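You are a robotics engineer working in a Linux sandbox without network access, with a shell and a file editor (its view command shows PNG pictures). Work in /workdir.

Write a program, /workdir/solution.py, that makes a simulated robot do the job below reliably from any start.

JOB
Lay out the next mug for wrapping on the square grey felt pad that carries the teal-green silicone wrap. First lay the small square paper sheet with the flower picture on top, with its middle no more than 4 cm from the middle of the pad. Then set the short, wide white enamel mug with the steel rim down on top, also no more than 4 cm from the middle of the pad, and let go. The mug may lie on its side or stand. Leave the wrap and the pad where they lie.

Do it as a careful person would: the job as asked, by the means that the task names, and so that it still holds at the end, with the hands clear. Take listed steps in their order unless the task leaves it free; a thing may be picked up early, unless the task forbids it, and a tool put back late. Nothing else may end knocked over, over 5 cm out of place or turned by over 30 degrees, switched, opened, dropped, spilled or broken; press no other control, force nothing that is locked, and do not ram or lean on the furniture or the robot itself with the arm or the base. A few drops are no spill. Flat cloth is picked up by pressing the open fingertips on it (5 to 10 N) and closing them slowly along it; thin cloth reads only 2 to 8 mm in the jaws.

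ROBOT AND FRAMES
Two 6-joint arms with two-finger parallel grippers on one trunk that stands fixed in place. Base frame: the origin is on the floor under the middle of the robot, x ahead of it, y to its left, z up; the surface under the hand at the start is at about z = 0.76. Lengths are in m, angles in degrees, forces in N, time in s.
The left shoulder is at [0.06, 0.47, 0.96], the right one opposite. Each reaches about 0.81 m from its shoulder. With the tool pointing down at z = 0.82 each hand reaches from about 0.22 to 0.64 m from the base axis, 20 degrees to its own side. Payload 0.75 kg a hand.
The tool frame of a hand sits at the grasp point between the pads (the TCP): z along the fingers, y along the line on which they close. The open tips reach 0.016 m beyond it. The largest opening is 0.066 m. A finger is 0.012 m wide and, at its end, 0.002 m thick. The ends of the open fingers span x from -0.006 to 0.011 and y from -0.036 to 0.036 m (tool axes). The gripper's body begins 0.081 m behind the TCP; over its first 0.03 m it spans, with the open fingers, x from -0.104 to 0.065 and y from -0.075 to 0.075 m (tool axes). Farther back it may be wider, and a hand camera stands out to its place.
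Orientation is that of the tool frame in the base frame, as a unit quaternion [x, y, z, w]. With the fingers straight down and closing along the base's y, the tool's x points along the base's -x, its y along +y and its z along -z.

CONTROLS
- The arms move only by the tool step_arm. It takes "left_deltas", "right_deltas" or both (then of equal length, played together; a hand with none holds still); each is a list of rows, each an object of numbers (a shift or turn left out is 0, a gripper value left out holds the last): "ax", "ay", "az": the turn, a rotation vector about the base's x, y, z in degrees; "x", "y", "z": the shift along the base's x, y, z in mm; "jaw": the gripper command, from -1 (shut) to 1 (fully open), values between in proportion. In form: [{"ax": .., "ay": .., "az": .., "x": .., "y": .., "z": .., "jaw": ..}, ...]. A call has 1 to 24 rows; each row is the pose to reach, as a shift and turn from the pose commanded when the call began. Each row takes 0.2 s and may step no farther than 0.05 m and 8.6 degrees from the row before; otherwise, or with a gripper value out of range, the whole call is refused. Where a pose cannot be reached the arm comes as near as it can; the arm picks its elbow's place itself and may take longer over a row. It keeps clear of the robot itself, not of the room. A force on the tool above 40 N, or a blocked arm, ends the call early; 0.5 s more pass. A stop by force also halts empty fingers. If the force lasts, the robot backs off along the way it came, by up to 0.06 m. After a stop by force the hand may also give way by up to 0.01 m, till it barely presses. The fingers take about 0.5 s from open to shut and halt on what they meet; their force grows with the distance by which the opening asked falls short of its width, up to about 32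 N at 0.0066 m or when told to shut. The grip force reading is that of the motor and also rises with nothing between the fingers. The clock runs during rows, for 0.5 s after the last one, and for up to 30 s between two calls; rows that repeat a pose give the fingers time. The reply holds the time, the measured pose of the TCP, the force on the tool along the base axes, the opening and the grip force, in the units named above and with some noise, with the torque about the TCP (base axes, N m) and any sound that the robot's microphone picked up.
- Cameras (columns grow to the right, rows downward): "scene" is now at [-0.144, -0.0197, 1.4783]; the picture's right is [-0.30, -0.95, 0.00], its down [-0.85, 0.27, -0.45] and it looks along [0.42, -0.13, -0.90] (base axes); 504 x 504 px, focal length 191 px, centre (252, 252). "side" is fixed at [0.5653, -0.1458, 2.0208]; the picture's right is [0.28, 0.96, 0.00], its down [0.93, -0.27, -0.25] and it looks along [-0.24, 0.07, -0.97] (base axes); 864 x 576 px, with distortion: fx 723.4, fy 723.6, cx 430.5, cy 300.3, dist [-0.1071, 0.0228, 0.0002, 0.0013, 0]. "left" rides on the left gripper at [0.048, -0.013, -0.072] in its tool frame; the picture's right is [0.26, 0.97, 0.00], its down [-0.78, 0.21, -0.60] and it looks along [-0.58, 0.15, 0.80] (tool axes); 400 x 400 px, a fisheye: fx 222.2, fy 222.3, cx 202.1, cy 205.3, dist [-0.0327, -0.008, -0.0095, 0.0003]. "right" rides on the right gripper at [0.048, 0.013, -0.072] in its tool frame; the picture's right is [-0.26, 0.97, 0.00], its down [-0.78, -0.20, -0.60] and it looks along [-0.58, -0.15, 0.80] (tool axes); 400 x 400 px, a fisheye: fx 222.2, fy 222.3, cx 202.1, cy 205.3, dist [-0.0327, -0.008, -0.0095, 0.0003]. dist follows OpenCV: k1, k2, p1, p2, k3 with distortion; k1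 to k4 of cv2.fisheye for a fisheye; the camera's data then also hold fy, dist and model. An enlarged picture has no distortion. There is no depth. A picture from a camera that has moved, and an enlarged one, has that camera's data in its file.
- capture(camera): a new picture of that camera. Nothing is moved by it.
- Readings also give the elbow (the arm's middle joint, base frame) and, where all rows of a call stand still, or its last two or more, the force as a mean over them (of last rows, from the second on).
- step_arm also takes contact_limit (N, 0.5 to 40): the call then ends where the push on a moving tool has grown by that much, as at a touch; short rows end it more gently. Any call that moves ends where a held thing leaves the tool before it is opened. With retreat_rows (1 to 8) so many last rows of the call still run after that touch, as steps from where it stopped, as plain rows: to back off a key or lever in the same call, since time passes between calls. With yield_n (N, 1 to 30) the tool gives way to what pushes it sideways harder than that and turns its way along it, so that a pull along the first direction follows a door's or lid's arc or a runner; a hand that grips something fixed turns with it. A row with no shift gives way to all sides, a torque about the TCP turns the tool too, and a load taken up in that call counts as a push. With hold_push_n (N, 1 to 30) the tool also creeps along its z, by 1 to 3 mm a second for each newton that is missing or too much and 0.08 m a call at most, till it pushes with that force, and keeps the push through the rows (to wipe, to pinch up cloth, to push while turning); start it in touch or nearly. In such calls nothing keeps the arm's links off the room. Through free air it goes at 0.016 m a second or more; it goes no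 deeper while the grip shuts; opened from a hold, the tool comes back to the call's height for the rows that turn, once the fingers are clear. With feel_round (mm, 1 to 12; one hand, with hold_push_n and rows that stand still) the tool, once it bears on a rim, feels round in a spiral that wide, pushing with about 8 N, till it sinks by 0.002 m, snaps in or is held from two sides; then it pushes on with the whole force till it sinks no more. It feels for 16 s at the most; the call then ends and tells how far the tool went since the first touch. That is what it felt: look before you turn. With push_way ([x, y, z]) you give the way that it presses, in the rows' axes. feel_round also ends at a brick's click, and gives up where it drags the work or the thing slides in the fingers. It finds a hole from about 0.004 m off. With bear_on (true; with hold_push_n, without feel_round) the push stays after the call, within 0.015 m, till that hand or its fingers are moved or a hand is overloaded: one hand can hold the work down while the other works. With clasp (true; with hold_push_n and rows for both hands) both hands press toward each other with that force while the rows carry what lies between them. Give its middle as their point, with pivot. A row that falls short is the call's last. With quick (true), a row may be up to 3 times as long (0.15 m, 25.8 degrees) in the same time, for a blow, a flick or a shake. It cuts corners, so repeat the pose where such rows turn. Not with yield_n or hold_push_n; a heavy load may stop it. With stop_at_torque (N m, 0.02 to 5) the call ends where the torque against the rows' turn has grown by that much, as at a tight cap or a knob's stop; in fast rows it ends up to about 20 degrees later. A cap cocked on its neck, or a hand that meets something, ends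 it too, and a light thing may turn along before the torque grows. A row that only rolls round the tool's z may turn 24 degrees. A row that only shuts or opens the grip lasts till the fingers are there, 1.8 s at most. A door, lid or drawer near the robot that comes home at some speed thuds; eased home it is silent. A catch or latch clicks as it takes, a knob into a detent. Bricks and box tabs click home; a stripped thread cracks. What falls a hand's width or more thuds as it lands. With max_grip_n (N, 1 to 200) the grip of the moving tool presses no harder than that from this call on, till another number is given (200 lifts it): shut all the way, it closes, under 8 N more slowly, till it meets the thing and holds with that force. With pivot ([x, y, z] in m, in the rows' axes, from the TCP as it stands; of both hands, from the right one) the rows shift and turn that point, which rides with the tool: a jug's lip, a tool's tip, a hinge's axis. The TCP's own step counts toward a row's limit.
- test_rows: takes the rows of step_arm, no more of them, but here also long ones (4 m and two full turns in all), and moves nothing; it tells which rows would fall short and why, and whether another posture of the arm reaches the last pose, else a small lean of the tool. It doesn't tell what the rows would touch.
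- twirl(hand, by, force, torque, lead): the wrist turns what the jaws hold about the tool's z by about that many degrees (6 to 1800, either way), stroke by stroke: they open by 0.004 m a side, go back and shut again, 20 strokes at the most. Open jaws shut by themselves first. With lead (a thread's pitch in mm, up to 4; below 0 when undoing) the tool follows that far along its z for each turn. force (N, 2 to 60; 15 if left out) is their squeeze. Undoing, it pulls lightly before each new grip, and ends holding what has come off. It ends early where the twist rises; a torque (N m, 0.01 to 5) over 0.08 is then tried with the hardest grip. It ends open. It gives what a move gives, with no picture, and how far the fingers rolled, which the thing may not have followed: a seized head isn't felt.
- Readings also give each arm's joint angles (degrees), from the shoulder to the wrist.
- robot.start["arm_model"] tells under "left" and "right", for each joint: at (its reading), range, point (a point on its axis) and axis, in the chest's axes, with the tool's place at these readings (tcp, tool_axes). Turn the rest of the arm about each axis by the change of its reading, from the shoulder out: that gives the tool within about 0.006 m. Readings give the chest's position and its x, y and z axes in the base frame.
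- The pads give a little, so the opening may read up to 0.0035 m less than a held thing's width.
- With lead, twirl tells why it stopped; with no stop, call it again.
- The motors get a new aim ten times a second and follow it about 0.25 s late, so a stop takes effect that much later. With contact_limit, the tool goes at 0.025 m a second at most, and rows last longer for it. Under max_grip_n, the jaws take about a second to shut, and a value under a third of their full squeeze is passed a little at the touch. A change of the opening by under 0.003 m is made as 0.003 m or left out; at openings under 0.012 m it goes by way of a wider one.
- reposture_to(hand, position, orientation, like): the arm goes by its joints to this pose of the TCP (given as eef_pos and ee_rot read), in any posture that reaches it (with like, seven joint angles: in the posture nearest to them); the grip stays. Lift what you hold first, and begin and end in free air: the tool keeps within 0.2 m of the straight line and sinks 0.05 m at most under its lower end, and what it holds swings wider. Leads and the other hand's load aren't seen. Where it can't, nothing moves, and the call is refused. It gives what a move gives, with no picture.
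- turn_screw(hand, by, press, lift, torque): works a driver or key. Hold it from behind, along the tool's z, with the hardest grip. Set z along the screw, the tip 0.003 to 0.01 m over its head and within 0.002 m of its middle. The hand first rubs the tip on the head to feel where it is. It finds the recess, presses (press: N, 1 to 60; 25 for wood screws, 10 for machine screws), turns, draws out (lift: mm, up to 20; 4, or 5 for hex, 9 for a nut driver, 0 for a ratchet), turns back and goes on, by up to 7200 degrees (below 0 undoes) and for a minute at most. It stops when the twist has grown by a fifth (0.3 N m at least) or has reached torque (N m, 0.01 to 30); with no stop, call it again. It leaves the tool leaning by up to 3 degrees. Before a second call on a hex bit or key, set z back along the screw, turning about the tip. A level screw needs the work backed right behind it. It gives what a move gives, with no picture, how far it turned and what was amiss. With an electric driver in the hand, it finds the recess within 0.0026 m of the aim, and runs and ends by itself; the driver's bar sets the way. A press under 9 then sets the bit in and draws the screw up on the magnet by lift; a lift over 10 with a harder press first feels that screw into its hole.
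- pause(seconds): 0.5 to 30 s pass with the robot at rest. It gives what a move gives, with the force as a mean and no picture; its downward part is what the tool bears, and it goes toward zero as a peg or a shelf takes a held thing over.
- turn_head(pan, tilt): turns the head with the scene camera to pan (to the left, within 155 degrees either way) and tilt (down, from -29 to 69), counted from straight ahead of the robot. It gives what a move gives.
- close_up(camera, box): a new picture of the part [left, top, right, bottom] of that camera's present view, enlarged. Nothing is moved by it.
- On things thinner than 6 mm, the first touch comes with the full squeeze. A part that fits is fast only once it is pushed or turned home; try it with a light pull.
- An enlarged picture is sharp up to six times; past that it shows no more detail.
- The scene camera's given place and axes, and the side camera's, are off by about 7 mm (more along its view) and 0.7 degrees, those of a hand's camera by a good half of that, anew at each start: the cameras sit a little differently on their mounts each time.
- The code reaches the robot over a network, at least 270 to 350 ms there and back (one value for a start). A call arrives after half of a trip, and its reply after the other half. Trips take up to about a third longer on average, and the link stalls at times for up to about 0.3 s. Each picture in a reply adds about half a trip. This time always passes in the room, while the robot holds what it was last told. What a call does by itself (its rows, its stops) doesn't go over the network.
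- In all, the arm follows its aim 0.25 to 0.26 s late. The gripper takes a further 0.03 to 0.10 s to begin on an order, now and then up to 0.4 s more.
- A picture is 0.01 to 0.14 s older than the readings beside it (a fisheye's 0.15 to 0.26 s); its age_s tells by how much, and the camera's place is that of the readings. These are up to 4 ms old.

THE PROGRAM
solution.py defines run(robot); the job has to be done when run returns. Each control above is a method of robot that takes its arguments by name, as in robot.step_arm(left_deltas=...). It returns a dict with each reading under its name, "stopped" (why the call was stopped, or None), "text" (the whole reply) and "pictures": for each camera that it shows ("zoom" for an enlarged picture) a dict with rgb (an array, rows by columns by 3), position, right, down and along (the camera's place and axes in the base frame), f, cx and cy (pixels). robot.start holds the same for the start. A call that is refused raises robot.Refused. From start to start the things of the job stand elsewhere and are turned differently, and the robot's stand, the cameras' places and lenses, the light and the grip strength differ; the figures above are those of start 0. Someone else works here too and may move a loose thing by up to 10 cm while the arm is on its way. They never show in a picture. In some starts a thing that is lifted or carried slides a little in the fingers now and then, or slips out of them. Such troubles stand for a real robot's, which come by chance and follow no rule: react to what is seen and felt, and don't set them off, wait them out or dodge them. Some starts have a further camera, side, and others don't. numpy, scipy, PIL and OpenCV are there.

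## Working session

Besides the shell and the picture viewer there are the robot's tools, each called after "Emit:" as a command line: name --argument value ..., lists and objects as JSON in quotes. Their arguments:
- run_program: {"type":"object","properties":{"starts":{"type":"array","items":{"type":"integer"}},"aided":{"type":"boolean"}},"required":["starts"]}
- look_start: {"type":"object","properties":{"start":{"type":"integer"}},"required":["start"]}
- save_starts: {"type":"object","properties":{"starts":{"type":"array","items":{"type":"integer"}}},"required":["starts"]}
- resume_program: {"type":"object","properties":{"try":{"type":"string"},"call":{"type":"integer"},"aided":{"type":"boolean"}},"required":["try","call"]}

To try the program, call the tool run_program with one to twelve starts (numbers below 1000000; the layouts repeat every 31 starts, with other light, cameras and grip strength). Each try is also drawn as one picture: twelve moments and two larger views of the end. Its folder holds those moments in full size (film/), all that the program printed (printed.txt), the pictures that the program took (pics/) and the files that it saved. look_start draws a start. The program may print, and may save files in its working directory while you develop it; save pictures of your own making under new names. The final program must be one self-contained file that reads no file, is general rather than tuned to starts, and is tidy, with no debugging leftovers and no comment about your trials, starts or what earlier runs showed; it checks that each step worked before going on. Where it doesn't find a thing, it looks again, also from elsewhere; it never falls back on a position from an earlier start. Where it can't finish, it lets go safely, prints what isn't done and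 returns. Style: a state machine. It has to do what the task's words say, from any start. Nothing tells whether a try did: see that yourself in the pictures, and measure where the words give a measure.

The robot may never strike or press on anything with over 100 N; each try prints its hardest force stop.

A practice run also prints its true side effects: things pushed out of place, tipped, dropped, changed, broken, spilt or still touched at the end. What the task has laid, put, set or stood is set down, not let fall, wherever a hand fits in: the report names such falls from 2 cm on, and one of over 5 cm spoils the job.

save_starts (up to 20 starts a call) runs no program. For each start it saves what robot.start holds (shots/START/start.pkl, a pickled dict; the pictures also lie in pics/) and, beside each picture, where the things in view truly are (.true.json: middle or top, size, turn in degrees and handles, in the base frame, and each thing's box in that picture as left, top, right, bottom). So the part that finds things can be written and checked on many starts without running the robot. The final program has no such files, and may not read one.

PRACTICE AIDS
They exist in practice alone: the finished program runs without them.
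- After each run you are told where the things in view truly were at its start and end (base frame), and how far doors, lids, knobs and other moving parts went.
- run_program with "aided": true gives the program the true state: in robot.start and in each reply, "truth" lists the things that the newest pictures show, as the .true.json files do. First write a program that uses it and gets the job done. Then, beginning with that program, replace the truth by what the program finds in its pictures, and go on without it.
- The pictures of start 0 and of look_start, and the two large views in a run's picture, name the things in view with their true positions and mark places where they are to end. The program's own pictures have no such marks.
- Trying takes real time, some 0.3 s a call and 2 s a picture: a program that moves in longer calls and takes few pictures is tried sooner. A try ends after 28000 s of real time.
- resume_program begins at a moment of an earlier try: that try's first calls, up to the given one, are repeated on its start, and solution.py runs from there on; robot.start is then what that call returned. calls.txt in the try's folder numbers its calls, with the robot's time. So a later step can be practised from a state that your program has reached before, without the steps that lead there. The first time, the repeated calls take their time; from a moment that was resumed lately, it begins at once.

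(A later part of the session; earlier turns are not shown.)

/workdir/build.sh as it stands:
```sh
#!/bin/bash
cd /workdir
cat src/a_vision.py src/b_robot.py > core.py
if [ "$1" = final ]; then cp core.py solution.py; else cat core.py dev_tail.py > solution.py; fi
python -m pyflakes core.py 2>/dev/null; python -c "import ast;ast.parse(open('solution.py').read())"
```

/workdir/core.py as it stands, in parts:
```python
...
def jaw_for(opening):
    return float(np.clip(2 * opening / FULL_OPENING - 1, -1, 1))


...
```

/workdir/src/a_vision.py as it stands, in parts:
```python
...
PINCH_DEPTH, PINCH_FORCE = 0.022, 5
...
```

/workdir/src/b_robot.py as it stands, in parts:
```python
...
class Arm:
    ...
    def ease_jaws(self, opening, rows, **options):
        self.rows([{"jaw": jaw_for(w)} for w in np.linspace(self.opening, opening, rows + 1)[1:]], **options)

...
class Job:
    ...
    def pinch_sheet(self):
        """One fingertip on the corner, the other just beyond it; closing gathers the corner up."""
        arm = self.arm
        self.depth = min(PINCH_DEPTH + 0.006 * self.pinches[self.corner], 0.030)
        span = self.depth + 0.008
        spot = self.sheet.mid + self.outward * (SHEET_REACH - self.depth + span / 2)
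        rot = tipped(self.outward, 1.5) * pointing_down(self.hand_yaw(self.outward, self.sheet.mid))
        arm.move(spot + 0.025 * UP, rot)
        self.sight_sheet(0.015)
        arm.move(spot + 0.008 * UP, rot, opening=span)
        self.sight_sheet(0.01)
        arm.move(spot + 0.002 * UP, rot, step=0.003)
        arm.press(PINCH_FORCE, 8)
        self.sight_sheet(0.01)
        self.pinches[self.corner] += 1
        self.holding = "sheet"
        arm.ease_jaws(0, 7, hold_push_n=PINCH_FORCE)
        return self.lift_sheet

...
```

View /tmp/m.png

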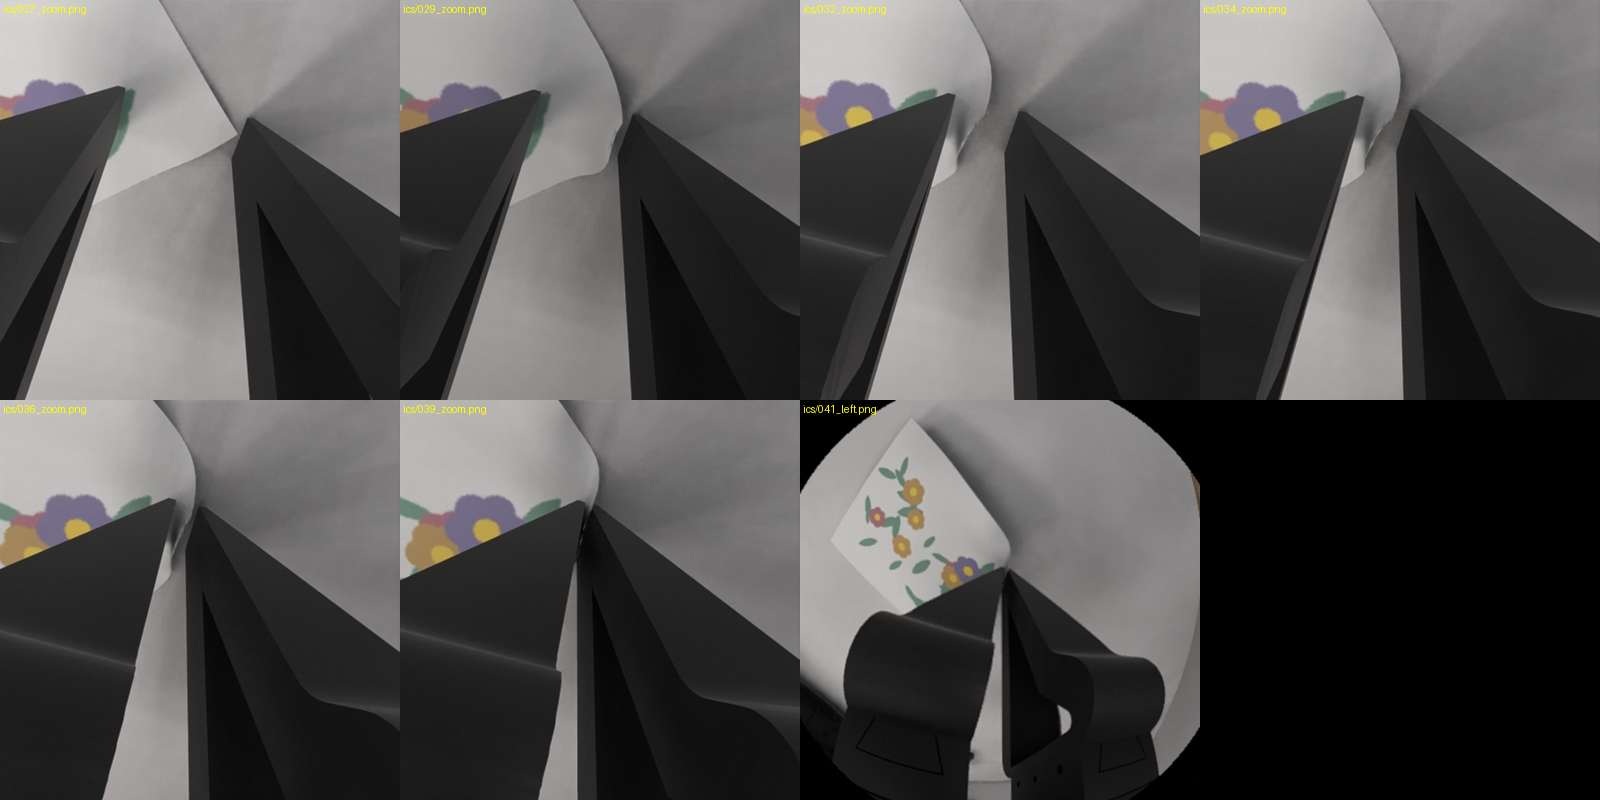

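```bash
cd /workdir && cat > x_close.py <<'E'

# ---- EXPERIMENT: closing in steps
def run(robot):
    R={}
    def rep(tag,r):
        R.update(r); r=R
        T={t['name']:t for t in r.get('truth') or []}
        s=T.get('coaster transfer sheet')
        print(tag,'t',r['t'],r['left_eef_pos'],r['left_ft_force'],r['left_opening'],r['left_finger_force'],r.get('stopped'), s and (s['centre'],s['top_z']))
    for w in (0.024,0.018,0.013,0.009,0.005,0.0):
        r=robot.step_arm(left_deltas=[{'jaw':jaw_for(w)}],hold_push_n=5); rep(f'w{w}',r)
    r=robot.step_arm(left_deltas=[{'z':10.0*i} for i in range(1,6)]); rep('lift',r)
    r=robot.step_arm(left_deltas=[{'z':15.0*i} for i in range(1,8)]); rep('lift',r)
E
cat core.py x_close.py > solution.py; grep -n "step_arm\|capture" runs/011_start8/calls.txt | sed -n 6,12p;  grep -n "step_arm\|capture" runs/012_start12/calls.txt | sed -n 8,14p
```

```text
12:12 16.8 s step_arm
13:13 17.2 s capture
14:14 18.9 s step_arm
15:15 19.3 s capture
16:16 21.4 s step_arm
17:17 23.9 s step_arm
18:18 24.3 s capture
14:14 18.6 s capture
15:15 21.1 s step_arm
16:16 21.5 s capture
17:17 23.8 s step_arm
18:18 26.5 s step_arm
19:19 27.0 s capture
20:20 30.8 s step_arm
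```

Emit:
resume_program --try "011_start8" --call 18 --aided true

```text
start 8: the program ran to its end; ended at 37 s after 8 calls; force stops 0; side effects: transfer coaster is still touched; picture: runs/015_start8/film.png
truly, at the start (base frame, m): coaster transfer sheet middle [0.4, 0.16, 0.761], its own corners [[0.447, 0.212, 0.762], [0.453, 0.113, 0.761], [0.353, 0.107, 0.762], [0.347, 0.207, 0.762]], 100% lying open; pressing pad middle [0.348, -0.081, 0.766], turned 170.0 degrees; enamel mug middle [0.273, -0.361, 0.799], turned 98.0 degrees; teal silicone wrap hasp middle [0.24, -0.063, 0.786], turned to 124.1 degrees (shut 0.0, open -80.0); teal silicone wrap latch bar middle [0.238, -0.063, 0.776], turned 171.0 degrees; teal silicone wrap middle [0.348, -0.081, 0.774], its own corners [[0.46, -0.039, 0.778], [0.255, -0.005, 0.778], [0.236, -0.123, 0.778], [0.441, -0.157, 0.778]], 100% lying open; butcher paper sheet middle [0.59, -0.266, 0.76], its own corners [[0.572, -0.117, 0.76], [0.47, -0.356, 0.761], [0.609, -0.415, 0.761], [0.71, -0.176, 0.76]], 100% lying open; teal silicone wrap hook bar middle [0.461, -0.1, 0.776], turned 171.0 degrees; trivet middle [0.63, -0.52, 0.769], turned -85.0 degrees; tumbler lid middle [0.592, 0.038, 0.768], turned -70.0 degrees
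truly, at the end (base frame, m): coaster transfer sheet middle [0.381, 0.18, 0.856], its own corners [[0.426, 0.234, 0.854], [0.413, 0.151, 0.8], [0.334, 0.127, 0.858], [0.355, 0.204, 0.897]], 67% lying open; pressing pad middle [0.348, -0.081, 0.766], turned 170.0 degrees; enamel mug middle [0.273, -0.361, 0.799], turned 98.0 degrees; teal silicone wrap middle [0.348, -0.081, 0.774], its own corners [[0.46, -0.039, 0.778], [0.255, -0.005, 0.778], [0.236, -0.123, 0.778], [0.441, -0.157, 0.778]], 100% lying open; teal silicone wrap hasp middle [0.24, -0.063, 0.786], turned to 124.1 degrees (shut 0.0, open -80.0); tumbler lid middle [0.592, 0.038, 0.768], turned -70.0 degrees; teal silicone wrap latch bar middle [0.238, -0.063, 0.776], turned 171.0 degrees; teal silicone wrap hook bar middle [0.461, -0.1, 0.776], turned 171.0 degrees; trivet middle [0.63, -0.52, 0.769], turned -85.0 degrees; coaster blank middle [0.58, -0.67, 0.762], turned -84.0 degrees; basket release button middle [0.771, 0.131, 0.95], slid to -0.0 (shut 0.0, open 0.005); button guard middle [0.77, 0.13, 0.956], slid to 0.0 (shut 0.0, open 0.022); transfer sheet box middle [0.703, 0.441, 0.783], turned 43.0 degrees; air fryer drawer middle [0.803, 0.206, 0.864], slid to 0.0 (shut 0.0, open 0.235); butcher paper sheet middle [0.59, -0.266, 0.76], its own corners [[0.572, -0.117, 0.76], [0.47, -0.356, 0.761], [0.609, -0.415, 0.761], [0.71, -0.176, 0.76]], 100% lying open; tape dispenser middle [0.634, 0.538, 0.801], turned 43.0 degrees
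truly, parts that move: teal silicone wrap hasp turns from 0 (shut) to -80 (open) degrees: 124.1 at the start, 124.1 to 124.1 on the way, 124.1 at the end; tape drum turns from 0 (shut) to 360 (open) degrees: -0 at the start, -0 to -0 on the way, -0 at the end; basket release button slides from 0 (shut) to 5 (open) mm: -0 at the start, -0 to -0 on the way, -0 at the end; button guard slides from 0 (shut) to 22 (open) mm: 0 at the start, 0 to 0 on the way, 0 at the end; air fryer drawer slides from 0 (shut) to 235 (open) mm: 0 at the start, 0 to 0 on the way, 0 at the end
w0.024 t 25.7 [0.3586, 0.2083, 0.7761] [-3.9, 2.1, 10.0] 0.0245 1.9 None ([0.399, 0.161, 0.761], 0.762)
w0.018 t 27.0 [0.36, 0.2074, 0.7762] [-6.6, 3.2, 9.6] 0.0184 0.2 None ([0.398, 0.162, 0.761], 0.766)
w0.013 t 28.3 [0.3604, 0.207, 0.7763] [-10.0, 8.0, 9.1] 0.0126 0.2 None ([0.397, 0.164, 0.761], 0.766)
w0.009 t 29.5 [0.3611, 0.2065, 0.7766] [-6.8, 5.4, 10.8] 0.0079 3.0 None ([0.398, 0.164, 0.761], 0.766)
w0.005 t 31.3 [0.362, 0.2062, 0.7768] [-5.0, 3.3, 11.8] 0.0043 0.1 None ([0.4, 0.164, 0.761], 0.767)
w0.0 t 32.6 [0.3623, 0.2061, 0.7768] [0.0, -1.3, 10.7] 0.0014 32.7 None ([0.399, 0.164, 0.761], 0.767)
lift t 34.4 [0.3547, 0.2119, 0.807] [-1.6, 0.3, -10.0] 0.0014 32.7 None ([0.388, 0.173, 0.772], 0.797)
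lift t 36.7 [0.3583, 0.2086, 0.9117] [-0.3, 0.2, -9.9] 0.0014 32.9 None ([0.382, 0.179, 0.857], 0.902)
```

Emit:
resume_program --try "012_start12" --call 19 --aided true

```text
start 12: the program ran to its end; ended at 40 s after 8 calls; force stops 0; side effects: transfer coaster is still touched; picture: runs/016_start12/film.png
truly, at the start (base frame, m): coaster transfer sheet middle [0.45, 0.26, 0.761], its own corners [[0.497, 0.312, 0.762], [0.503, 0.213, 0.761], [0.403, 0.207, 0.762], [0.398, 0.307, 0.762]], 100% lying open; pressing pad middle [0.399, 0.026, 0.766], turned -14.0 degrees; enamel mug middle [0.375, -0.217, 0.799], turned -47.0 degrees; teal silicone wrap middle [0.399, 0.026, 0.774], its own corners [[0.285, -0.01, 0.778], [0.488, -0.055, 0.778], [0.513, 0.062, 0.778], [0.31, 0.106, 0.778]], 100% lying open; teal silicone wrap hook bar middle [0.287, 0.051, 0.776], turned -12.0 degrees; teal silicone wrap hasp middle [0.507, 0.002, 0.786], turned to 124.1 degrees (shut 0.0, open -80.0); teal silicone wrap latch bar middle [0.507, 0.002, 0.776], turned -12.0 degrees; tumbler lid middle [0.642, 0.138, 0.768], turned -70.0 degrees; butcher paper sheet middle [0.64, -0.166, 0.76], its own corners [[0.622, -0.017, 0.76], [0.52, -0.257, 0.761], [0.659, -0.315, 0.761], [0.76, -0.076, 0.76]], 100% lying open; button guard middle [0.82, 0.23, 0.956], slid to 0.0 (shut 0.0, open 0.022); basket release button middle [0.821, 0.231, 0.95], slid to -0.0 (shut 0.0, open 0.005); air fryer timer dial middle [0.847, 0.292, 1.045], turned to 0.0 degrees (shut 0.0, open 300.0); steel tumbler middle [0.789, 0.069, 0.802], turned -64.0 degrees
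truly, at the end (base frame, m): coaster transfer sheet middle [0.436, 0.273, 0.872], its own corners [[0.484, 0.324, 0.879], [0.482, 0.234, 0.835], [0.39, 0.219, 0.872], [0.402, 0.302, 0.9]], 87% lying open; pressing pad middle [0.399, 0.026, 0.766], turned -14.0 degrees; enamel mug middle [0.375, -0.217, 0.799], turned -47.0 degrees; teal silicone wrap hook bar middle [0.287, 0.051, 0.776], turned -12.0 degrees; teal silicone wrap middle [0.399, 0.026, 0.774], its own corners [[0.285, -0.01, 0.778], [0.488, -0.055, 0.778], [0.513, 0.062, 0.778], [0.31, 0.106, 0.778]], 100% lying open; tumbler lid middle [0.642, 0.138, 0.768], turned -70.0 degrees; teal silicone wrap hasp middle [0.507, 0.002, 0.786], turned to 124.1 degrees (shut 0.0, open -80.0); teal silicone wrap latch bar middle [0.507, 0.002, 0.776], turned -12.0 degrees; coaster blank middle [0.63, -0.57, 0.762], turned -84.0 degrees; transfer sheet box middle [0.754, 0.541, 0.783], turned 43.0 degrees; trivet middle [0.68, -0.42, 0.769], turned -85.0 degrees
truly, parts that move: teal silicone wrap hasp turns from 0 (shut) to -80 (open) degrees: 124.1 at the start, 124.1 to 124.1 on the way, 124.1 at the end; button guard slides from 0 (shut) to 22 (open) mm: 0 at the start, 0 to 0 on the way, 0 at the end; basket release button slides from 0 (shut) to 5 (open) mm: -0 at the start, -0 to -0 on the way, -0 at the end; air fryer timer dial turns from 0 (shut) to 300 (open) degrees: 0 at the start, 0 to 0 on the way, 0 at the end; tape drum turns from 0 (shut) to 360 (open) degrees: -0 at the start, -0 to -0 on the way, -0 at the end
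w0.024 t 28.3 [0.4062, 0.3039, 0.7764] [-4.9, 1.7, 11.4] 0.0249 2.8 None ([0.448, 0.262, 0.761], 0.762)
w0.018 t 29.4 [0.4074, 0.303, 0.7764] [-1.3, -0.1, 9.1] 0.0176 0.1 None ([0.446, 0.264, 0.761], 0.766)
w0.013 t 31.2 [0.4078, 0.303, 0.7765] [-4.5, 0.4, 10.1] 0.0132 0.1 None ([0.445, 0.265, 0.761], 0.766)
w0.009 t 33.1 [0.4081, 0.3029, 0.7765] [0.3, -1.0, 9.5] 0.012 0.1 None ([0.446, 0.265, 0.761], 0.766)
w0.005 t 34.8 [0.409, 0.3024, 0.7767] [1.5, -1.4, 13.2] 0.0045 0.1 None ([0.445, 0.268, 0.761], 0.768)
w0.0 t 36.1 [0.4088, 0.3025, 0.7768] [-3.4, 0.9, 8.5] 0.0014 33.2 None ([0.445, 0.268, 0.763], 0.769)
lift t 37.9 [0.3994, 0.3073, 0.8079] [-0.9, 0.2, -9.0] 0.0014 33.6 None ([0.433, 0.274, 0.775], 0.8)
lift t 40.3 [0.4066, 0.3044, 0.9144] [1.2, 0.0, -8.7] 0.0014 32.4 None ([0.436, 0.273, 0.871], 0.906)
```

```bash
cd /workdir && for r in 012_start10 012_start11 012_start12 012_start13; do echo "== $r"; cat runs/$r/printed.txt | cut -c1-150; grep -E "hold_push_n': 5|sight_sheet|^\* find ->|lift_sheet|lay_sheet" runs/$r/log.txt | awk '/hold_push/ && /jaw/{print prev; print; next} /sight_sheet/{prev=$0; next} /lift_sheet|lay_sheet/{print}' | cut -c1-210; done
```

```text
== 012_start10
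pinch_sheet: stopped in row 6 (left hand): the held thing left the tool; the commanded pose is now the measured one
EXP 0.75
lay_sheet: dropped on purpose
lift_sheet: stopped in row 4 (left hand): the held thing left the tool; the commanded pose is now the measured one
lift_sheet: the sheet has stayed down
lift_sheet: the sheet has stayed down
lift_sheet: the sheet has stayed down
pinch_sheet: the sheet has moved
pinch_sheet: the sheet has moved
Not done: the sheet is not seen within 4 cm of the pad's middle; the mug is not seen standing within 4 cm of the pad's middle
* sight_sheet -> None 1.9s tip [0.3936, 0.2559, 0.7636] err [-0.0099, 0.0055, 0.0014] [0.3, 0.6, 2.0] corner 0.0241 lat 0.0009 roll 1.8
  20 t27.9 left n7 {'jaw': -1.0} {'hold_push_n': 5} -> [0.4095, 0.2526, 0.7774] F [-1.8, 1.1, 0.6] op 0.0037 0.0 stopped in row 6 (left hand): the held thing left the tool; the commanded pose is now the measure
* sight_sheet -> None 1.8s tip [0.4171, 0.2403, 0.7627] err [-0.0096, 0.0051, 0.0007] [1.1, -0.2, 1.3] corner 0.0315 lat 0.0011 roll 1.3
  37 t56.9 left n7 {'jaw': -1.0} {'hold_push_n': 5} -> [0.4304, 0.2384, 0.7771] F [-5.3, 3.4, 10.7] op 0.0019 8.9  
* pinch_sheet -> lift_sheet 55.8s 
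* lift_sheet -> lay_sheet 19.6s 
* sight_sheet -> None 2.4s tip [0.4032, -0.0173, 0.786] err [-0.0139, 0.0076, 0.0079] [-4.9, 6.8, 1.6] corner 0.0191 lat -0.0079 roll -3.5
  61 t96.3 left n7 {'jaw': -1.0} {'hold_push_n': 5} -> [0.4175, -0.0327, 0.7921] F [9.4, -18.5, 10.1] op 0.0004 2.7  
* pinch_sheet -> lift_sheet 78.1s 
!! lift_sheet stopped in row 4 (left hand): the held thing left the tool; the commanded pose is now the measured one
* sight_sheet -> None 2.3s tip [0.4025, -0.0139, 0.7871] err [-0.0124, 0.0082, 0.0076] [-3.3, 8.9, 1.0] corner 0.0228 lat -0.0104 roll -0.3
  79 t124.5 left n7 {'jaw': -1.0} {'hold_push_n': 5} -> [0.4173, -0.0281, 0.7923] F [-2.2, 0.0, 11.0] op 0.0 22.4  
* pinch_sheet -> lift_sheet 38.4s 
!! lift_sheet the sheet has stayed down
* sight_sheet -> None 2.3s tip [0.4141, -0.0053, 0.7882] err [-0.0109, 0.0089, 0.0079] [-3.7, 9.3, 0.4] corner 0.0250 lat -0.0053 roll 0.5
  99 t153.0 left n7 {'jaw': -1.0} {'hold_push_n': 5} -> [0.4255, -0.0199, 0.792] F [13.2, -24.7, 11.6] op 0.0 23.1  
* pinch_sheet -> lift_sheet 46.2s 
!! lift_sheet the sheet has stayed down
* sight_sheet -> None 3.1s tip [0.4251, 0.0045, 0.7863] err [-0.0104, 0.0085, 0.0061] [-2.7, 8.5, 1.0] corner 0.0279 lat 0.0017 roll 1.4
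  119 t182.7 left n7 {'jaw': -1.0} {'hold_push_n': 5} -> [0.4357, -0.01, 0.792] F [-21.5, 25.9, 7.2] op 0.0 19.6  
* pinch_sheet -> lift_sheet 58.8s 
!! lift_sheet the sheet has stayed down
== 012_start11
EXP 0.35
lay_sheet: dropped on purpose
Not done: the mug is not seen standing within 4 cm of the pad's middle
* sight_sheet -> None 2.4s tip [0.3517, 0.3083, 0.763] err [-0.0019, 0.0052, 0.0016] [-0.0, 0.5, 3.3] corner 0.0188 lat 0.0018 roll 1.5
  20 t33.5 left n7 {'jaw': -1.0} {'hold_push_n': 5} -> [0.361, 0.3043, 0.7767] F [-0.7, -1.5, 9.7] op 0.0015 7.2  
* pinch_sheet -> lift_sheet 64.2s 
* lift_sheet -> lay_sheet 16.5s 
* sight_sheet -> None 2.6s tip [0.3116, 0.2873, 0.7627] err [0.0014, 0.0044, 0.0013] [1.4, -1.2, 2.5] corner 0.0288 lat 0.0001 roll 1.0
  44 t72.2 left n7 {'jaw': -1.0} {'hold_push_n': 5} -> [0.3151, 0.2845, 0.7767] F [-2.8, 0.3, 13.1] op 0.0019 3.6  
* pinch_sheet -> lift_sheet 53.4s 
* lift_sheet -> lay_sheet 20.9s 
* lay_sheet -> survey 56.0s 
== 012_start12
pinch_sheet: stopped in row 6 (left hand): the held thing left the tool; the commanded pose is now the measured one
EXP 0.55
lay_sheet: dropped on purpose
lift_sheet: stopped in row 5 (left hand): the held thing left the tool; the commanded pose is now the measured one
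pinch_sheet: the sheet has moved
lift_sheet: the sheet has stayed down
lift_sheet: the sheet has stayed down
lift_sheet: the sheet has stayed down
Not done: the sheet is not seen within 4 cm of the pad's middle; the mug is not seen standing within 4 cm of the pad's middle
* sight_sheet -> None 2.6s tip [0.3967, 0.315, 0.7631] err [-0.0078, 0.0158, 0.0015] [0.1, 2.3, 0.3] corner 0.0238 lat -0.0005 roll 1.7
  20 t30.8 left n7 {'jaw': -1.0} {'hold_push_n': 5} -> [0.409, 0.3024, 0.7769] F [1.9, -0.8, 3.0] op 0.0039 0.3 stopped in row 6 (left hand): the held thing left the tool; the commanded pose is now the measured
* sight_sheet -> None 2.1s tip [0.4434, 0.2789, 0.7633] err [-0.0073, 0.0155, 0.0018] [3.3, 0.7, -0.3] corner 0.0335 lat -0.0016 roll 0.9
  37 t58.3 left n7 {'jaw': -1.0} {'hold_push_n': 5} -> [0.4541, 0.2663, 0.7767] F [-6.7, 3.0, 9.6] op 0.0014 33.2  
* pinch_sheet -> lift_sheet 38.3s 
* lift_sheet -> lay_sheet 17.9s 
* sight_sheet -> None 3.4s tip [0.4296, 0.0524, 0.7829] err [-0.0088, 0.0191, 0.0066] [-2.4, 5.8, 0.8] corner 0.0203 lat 0.0111 roll -1.5
  61 t96.9 left n7 {'jaw': -1.0} {'hold_push_n': 5} -> [0.4437, 0.0289, 0.7916] F [-14.8, 16.2, 8.0] op 0.0 25.0  
* pinch_sheet -> lift_sheet 51.9s 
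!! lift_sheet stopped in row 5 (left hand): the held thing left the tool; the commanded pose is now the measured one
* sight_sheet -> None 3.0s tip [0.3825, 0.1363, 0.784] err [-0.0057, 0.0133, 0.0108] [4.9, 8.9, 1.9] corner 0.0339 lat 0.0011 roll -5.2
  78 t128.6 left n7 {'jaw': -1.0} {'hold_push_n': 5} -> [0.3926, 0.128, 0.7884] F [4.3, -4.8, 13.4] op 0.0014 32.5  
* pinch_sheet -> lift_sheet 60.1s 
* lift_sheet -> lay_sheet 18.5s 
* lay_sheet -> survey 63.9s 
* sight_sheet -> None 3.1s tip [0.3617, 0.0689, 0.79] err [-0.0038, 0.015, 0.0151] [-2.2, -5.9, -0.0] corner 0.0154 lat 0.0013 roll -0.6
  120 t197.3 left n7 {'jaw': -1.0} {'hold_push_n': 5} -> [0.3657, 0.0569, 0.7881] F [-6.1, 11.1, 7.9] op 0.0 25.2  
* pinch_sheet -> lift_sheet 58.5s 
!! lift_sheet the sheet has stayed down
* sight_sheet -> None 2.5s tip [0.3449, 0.0857, 0.789] err [-0.0037, 0.0153, 0.0136] [-2.2, -5.7, -0.1] corner 0.0210 lat -0.0004 roll -0.0
  140 t229.6 left n7 {'jaw': -1.0} {'hold_push_n': 5} -> [0.3517, 0.075, 0.7881] F [5.1, -6.0, 11.5] op 0.0 25.8  
* pinch_sheet -> lift_sheet 49.2s 
!! lift_sheet the sheet has stayed down
* sight_sheet -> None 3.0s tip [0.3367, 0.111, 0.7907] err [-0.004, 0.0147, 0.015] [-4.0, -6.1, -0.0] corner 0.0232 lat 0.0047 roll -0.3
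  160 t261.6 left n7 {'jaw': -1.0} {'hold_push_n': 5} -> [0.3416, 0.0971, 0.7883] F [-1.1, 2.3, 8.5] op 0.0 25.4  
* pinch_sheet -> lift_sheet 52.6s 
!! lift_sheet the sheet has stayed down
== 012_start13
EXP 0.05
lay_sheet: dropped on purpose
Not done: the mug is not seen standing within 4 cm of the pad's middle
* sight_sheet -> None 1.9s tip [0.4061, 0.2006, 0.7633] err [0.0012, -0.0013, 0.0006] [1.9, 0.1, -0.0] corner 0.0234 lat -0.0001 roll 1.7
  20 t34.5 left n7 {'jaw': -1.0} {'hold_push_n': 5} -> [0.4107, 0.204, 0.7776] F [-1.1, 0.3, 10.2] op 0.0017 14.9  
* pinch_sheet -> lift_sheet 59.7s 
* lift_sheet -> lay_sheet 21.1s 
* sight_sheet -> None 2.8s tip [0.37, 0.2399, 0.7633] err [0.0023, -0.0013, 0.0009] [1.9, 0.1, -1.2] corner 0.0262 lat 0.0006 roll 1.0
  42 t68.6 left n7 {'jaw': -1.0} {'hold_push_n': 5} -> [0.3739, 0.2422, 0.7773] F [1.8, -1.5, 11.2] op 0.0014 33.4  
* pinch_sheet -> lift_sheet 40.7s 
* lift_sheet -> lay_sheet 20.5s 
* lay_sheet -> survey 115.0s 
```

```bash
cd /workdir && python - <<'E'
s=open('src/b_robot.py').read()
old="""        arm.ease_jaws(0, 7, hold_push_n=PINCH_FORCE)
"""
new="""        for opening in np.linspace(span, 0, 7)[1:]:
            arm.ease_jaws(opening, 1, hold_push_n=PINCH_FORCE)
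"""
assert old in s
s=s.replace(old,new)
open('src/b_robot.py','w').write(s)
E
./build.sh
```

```text
(no output)
```

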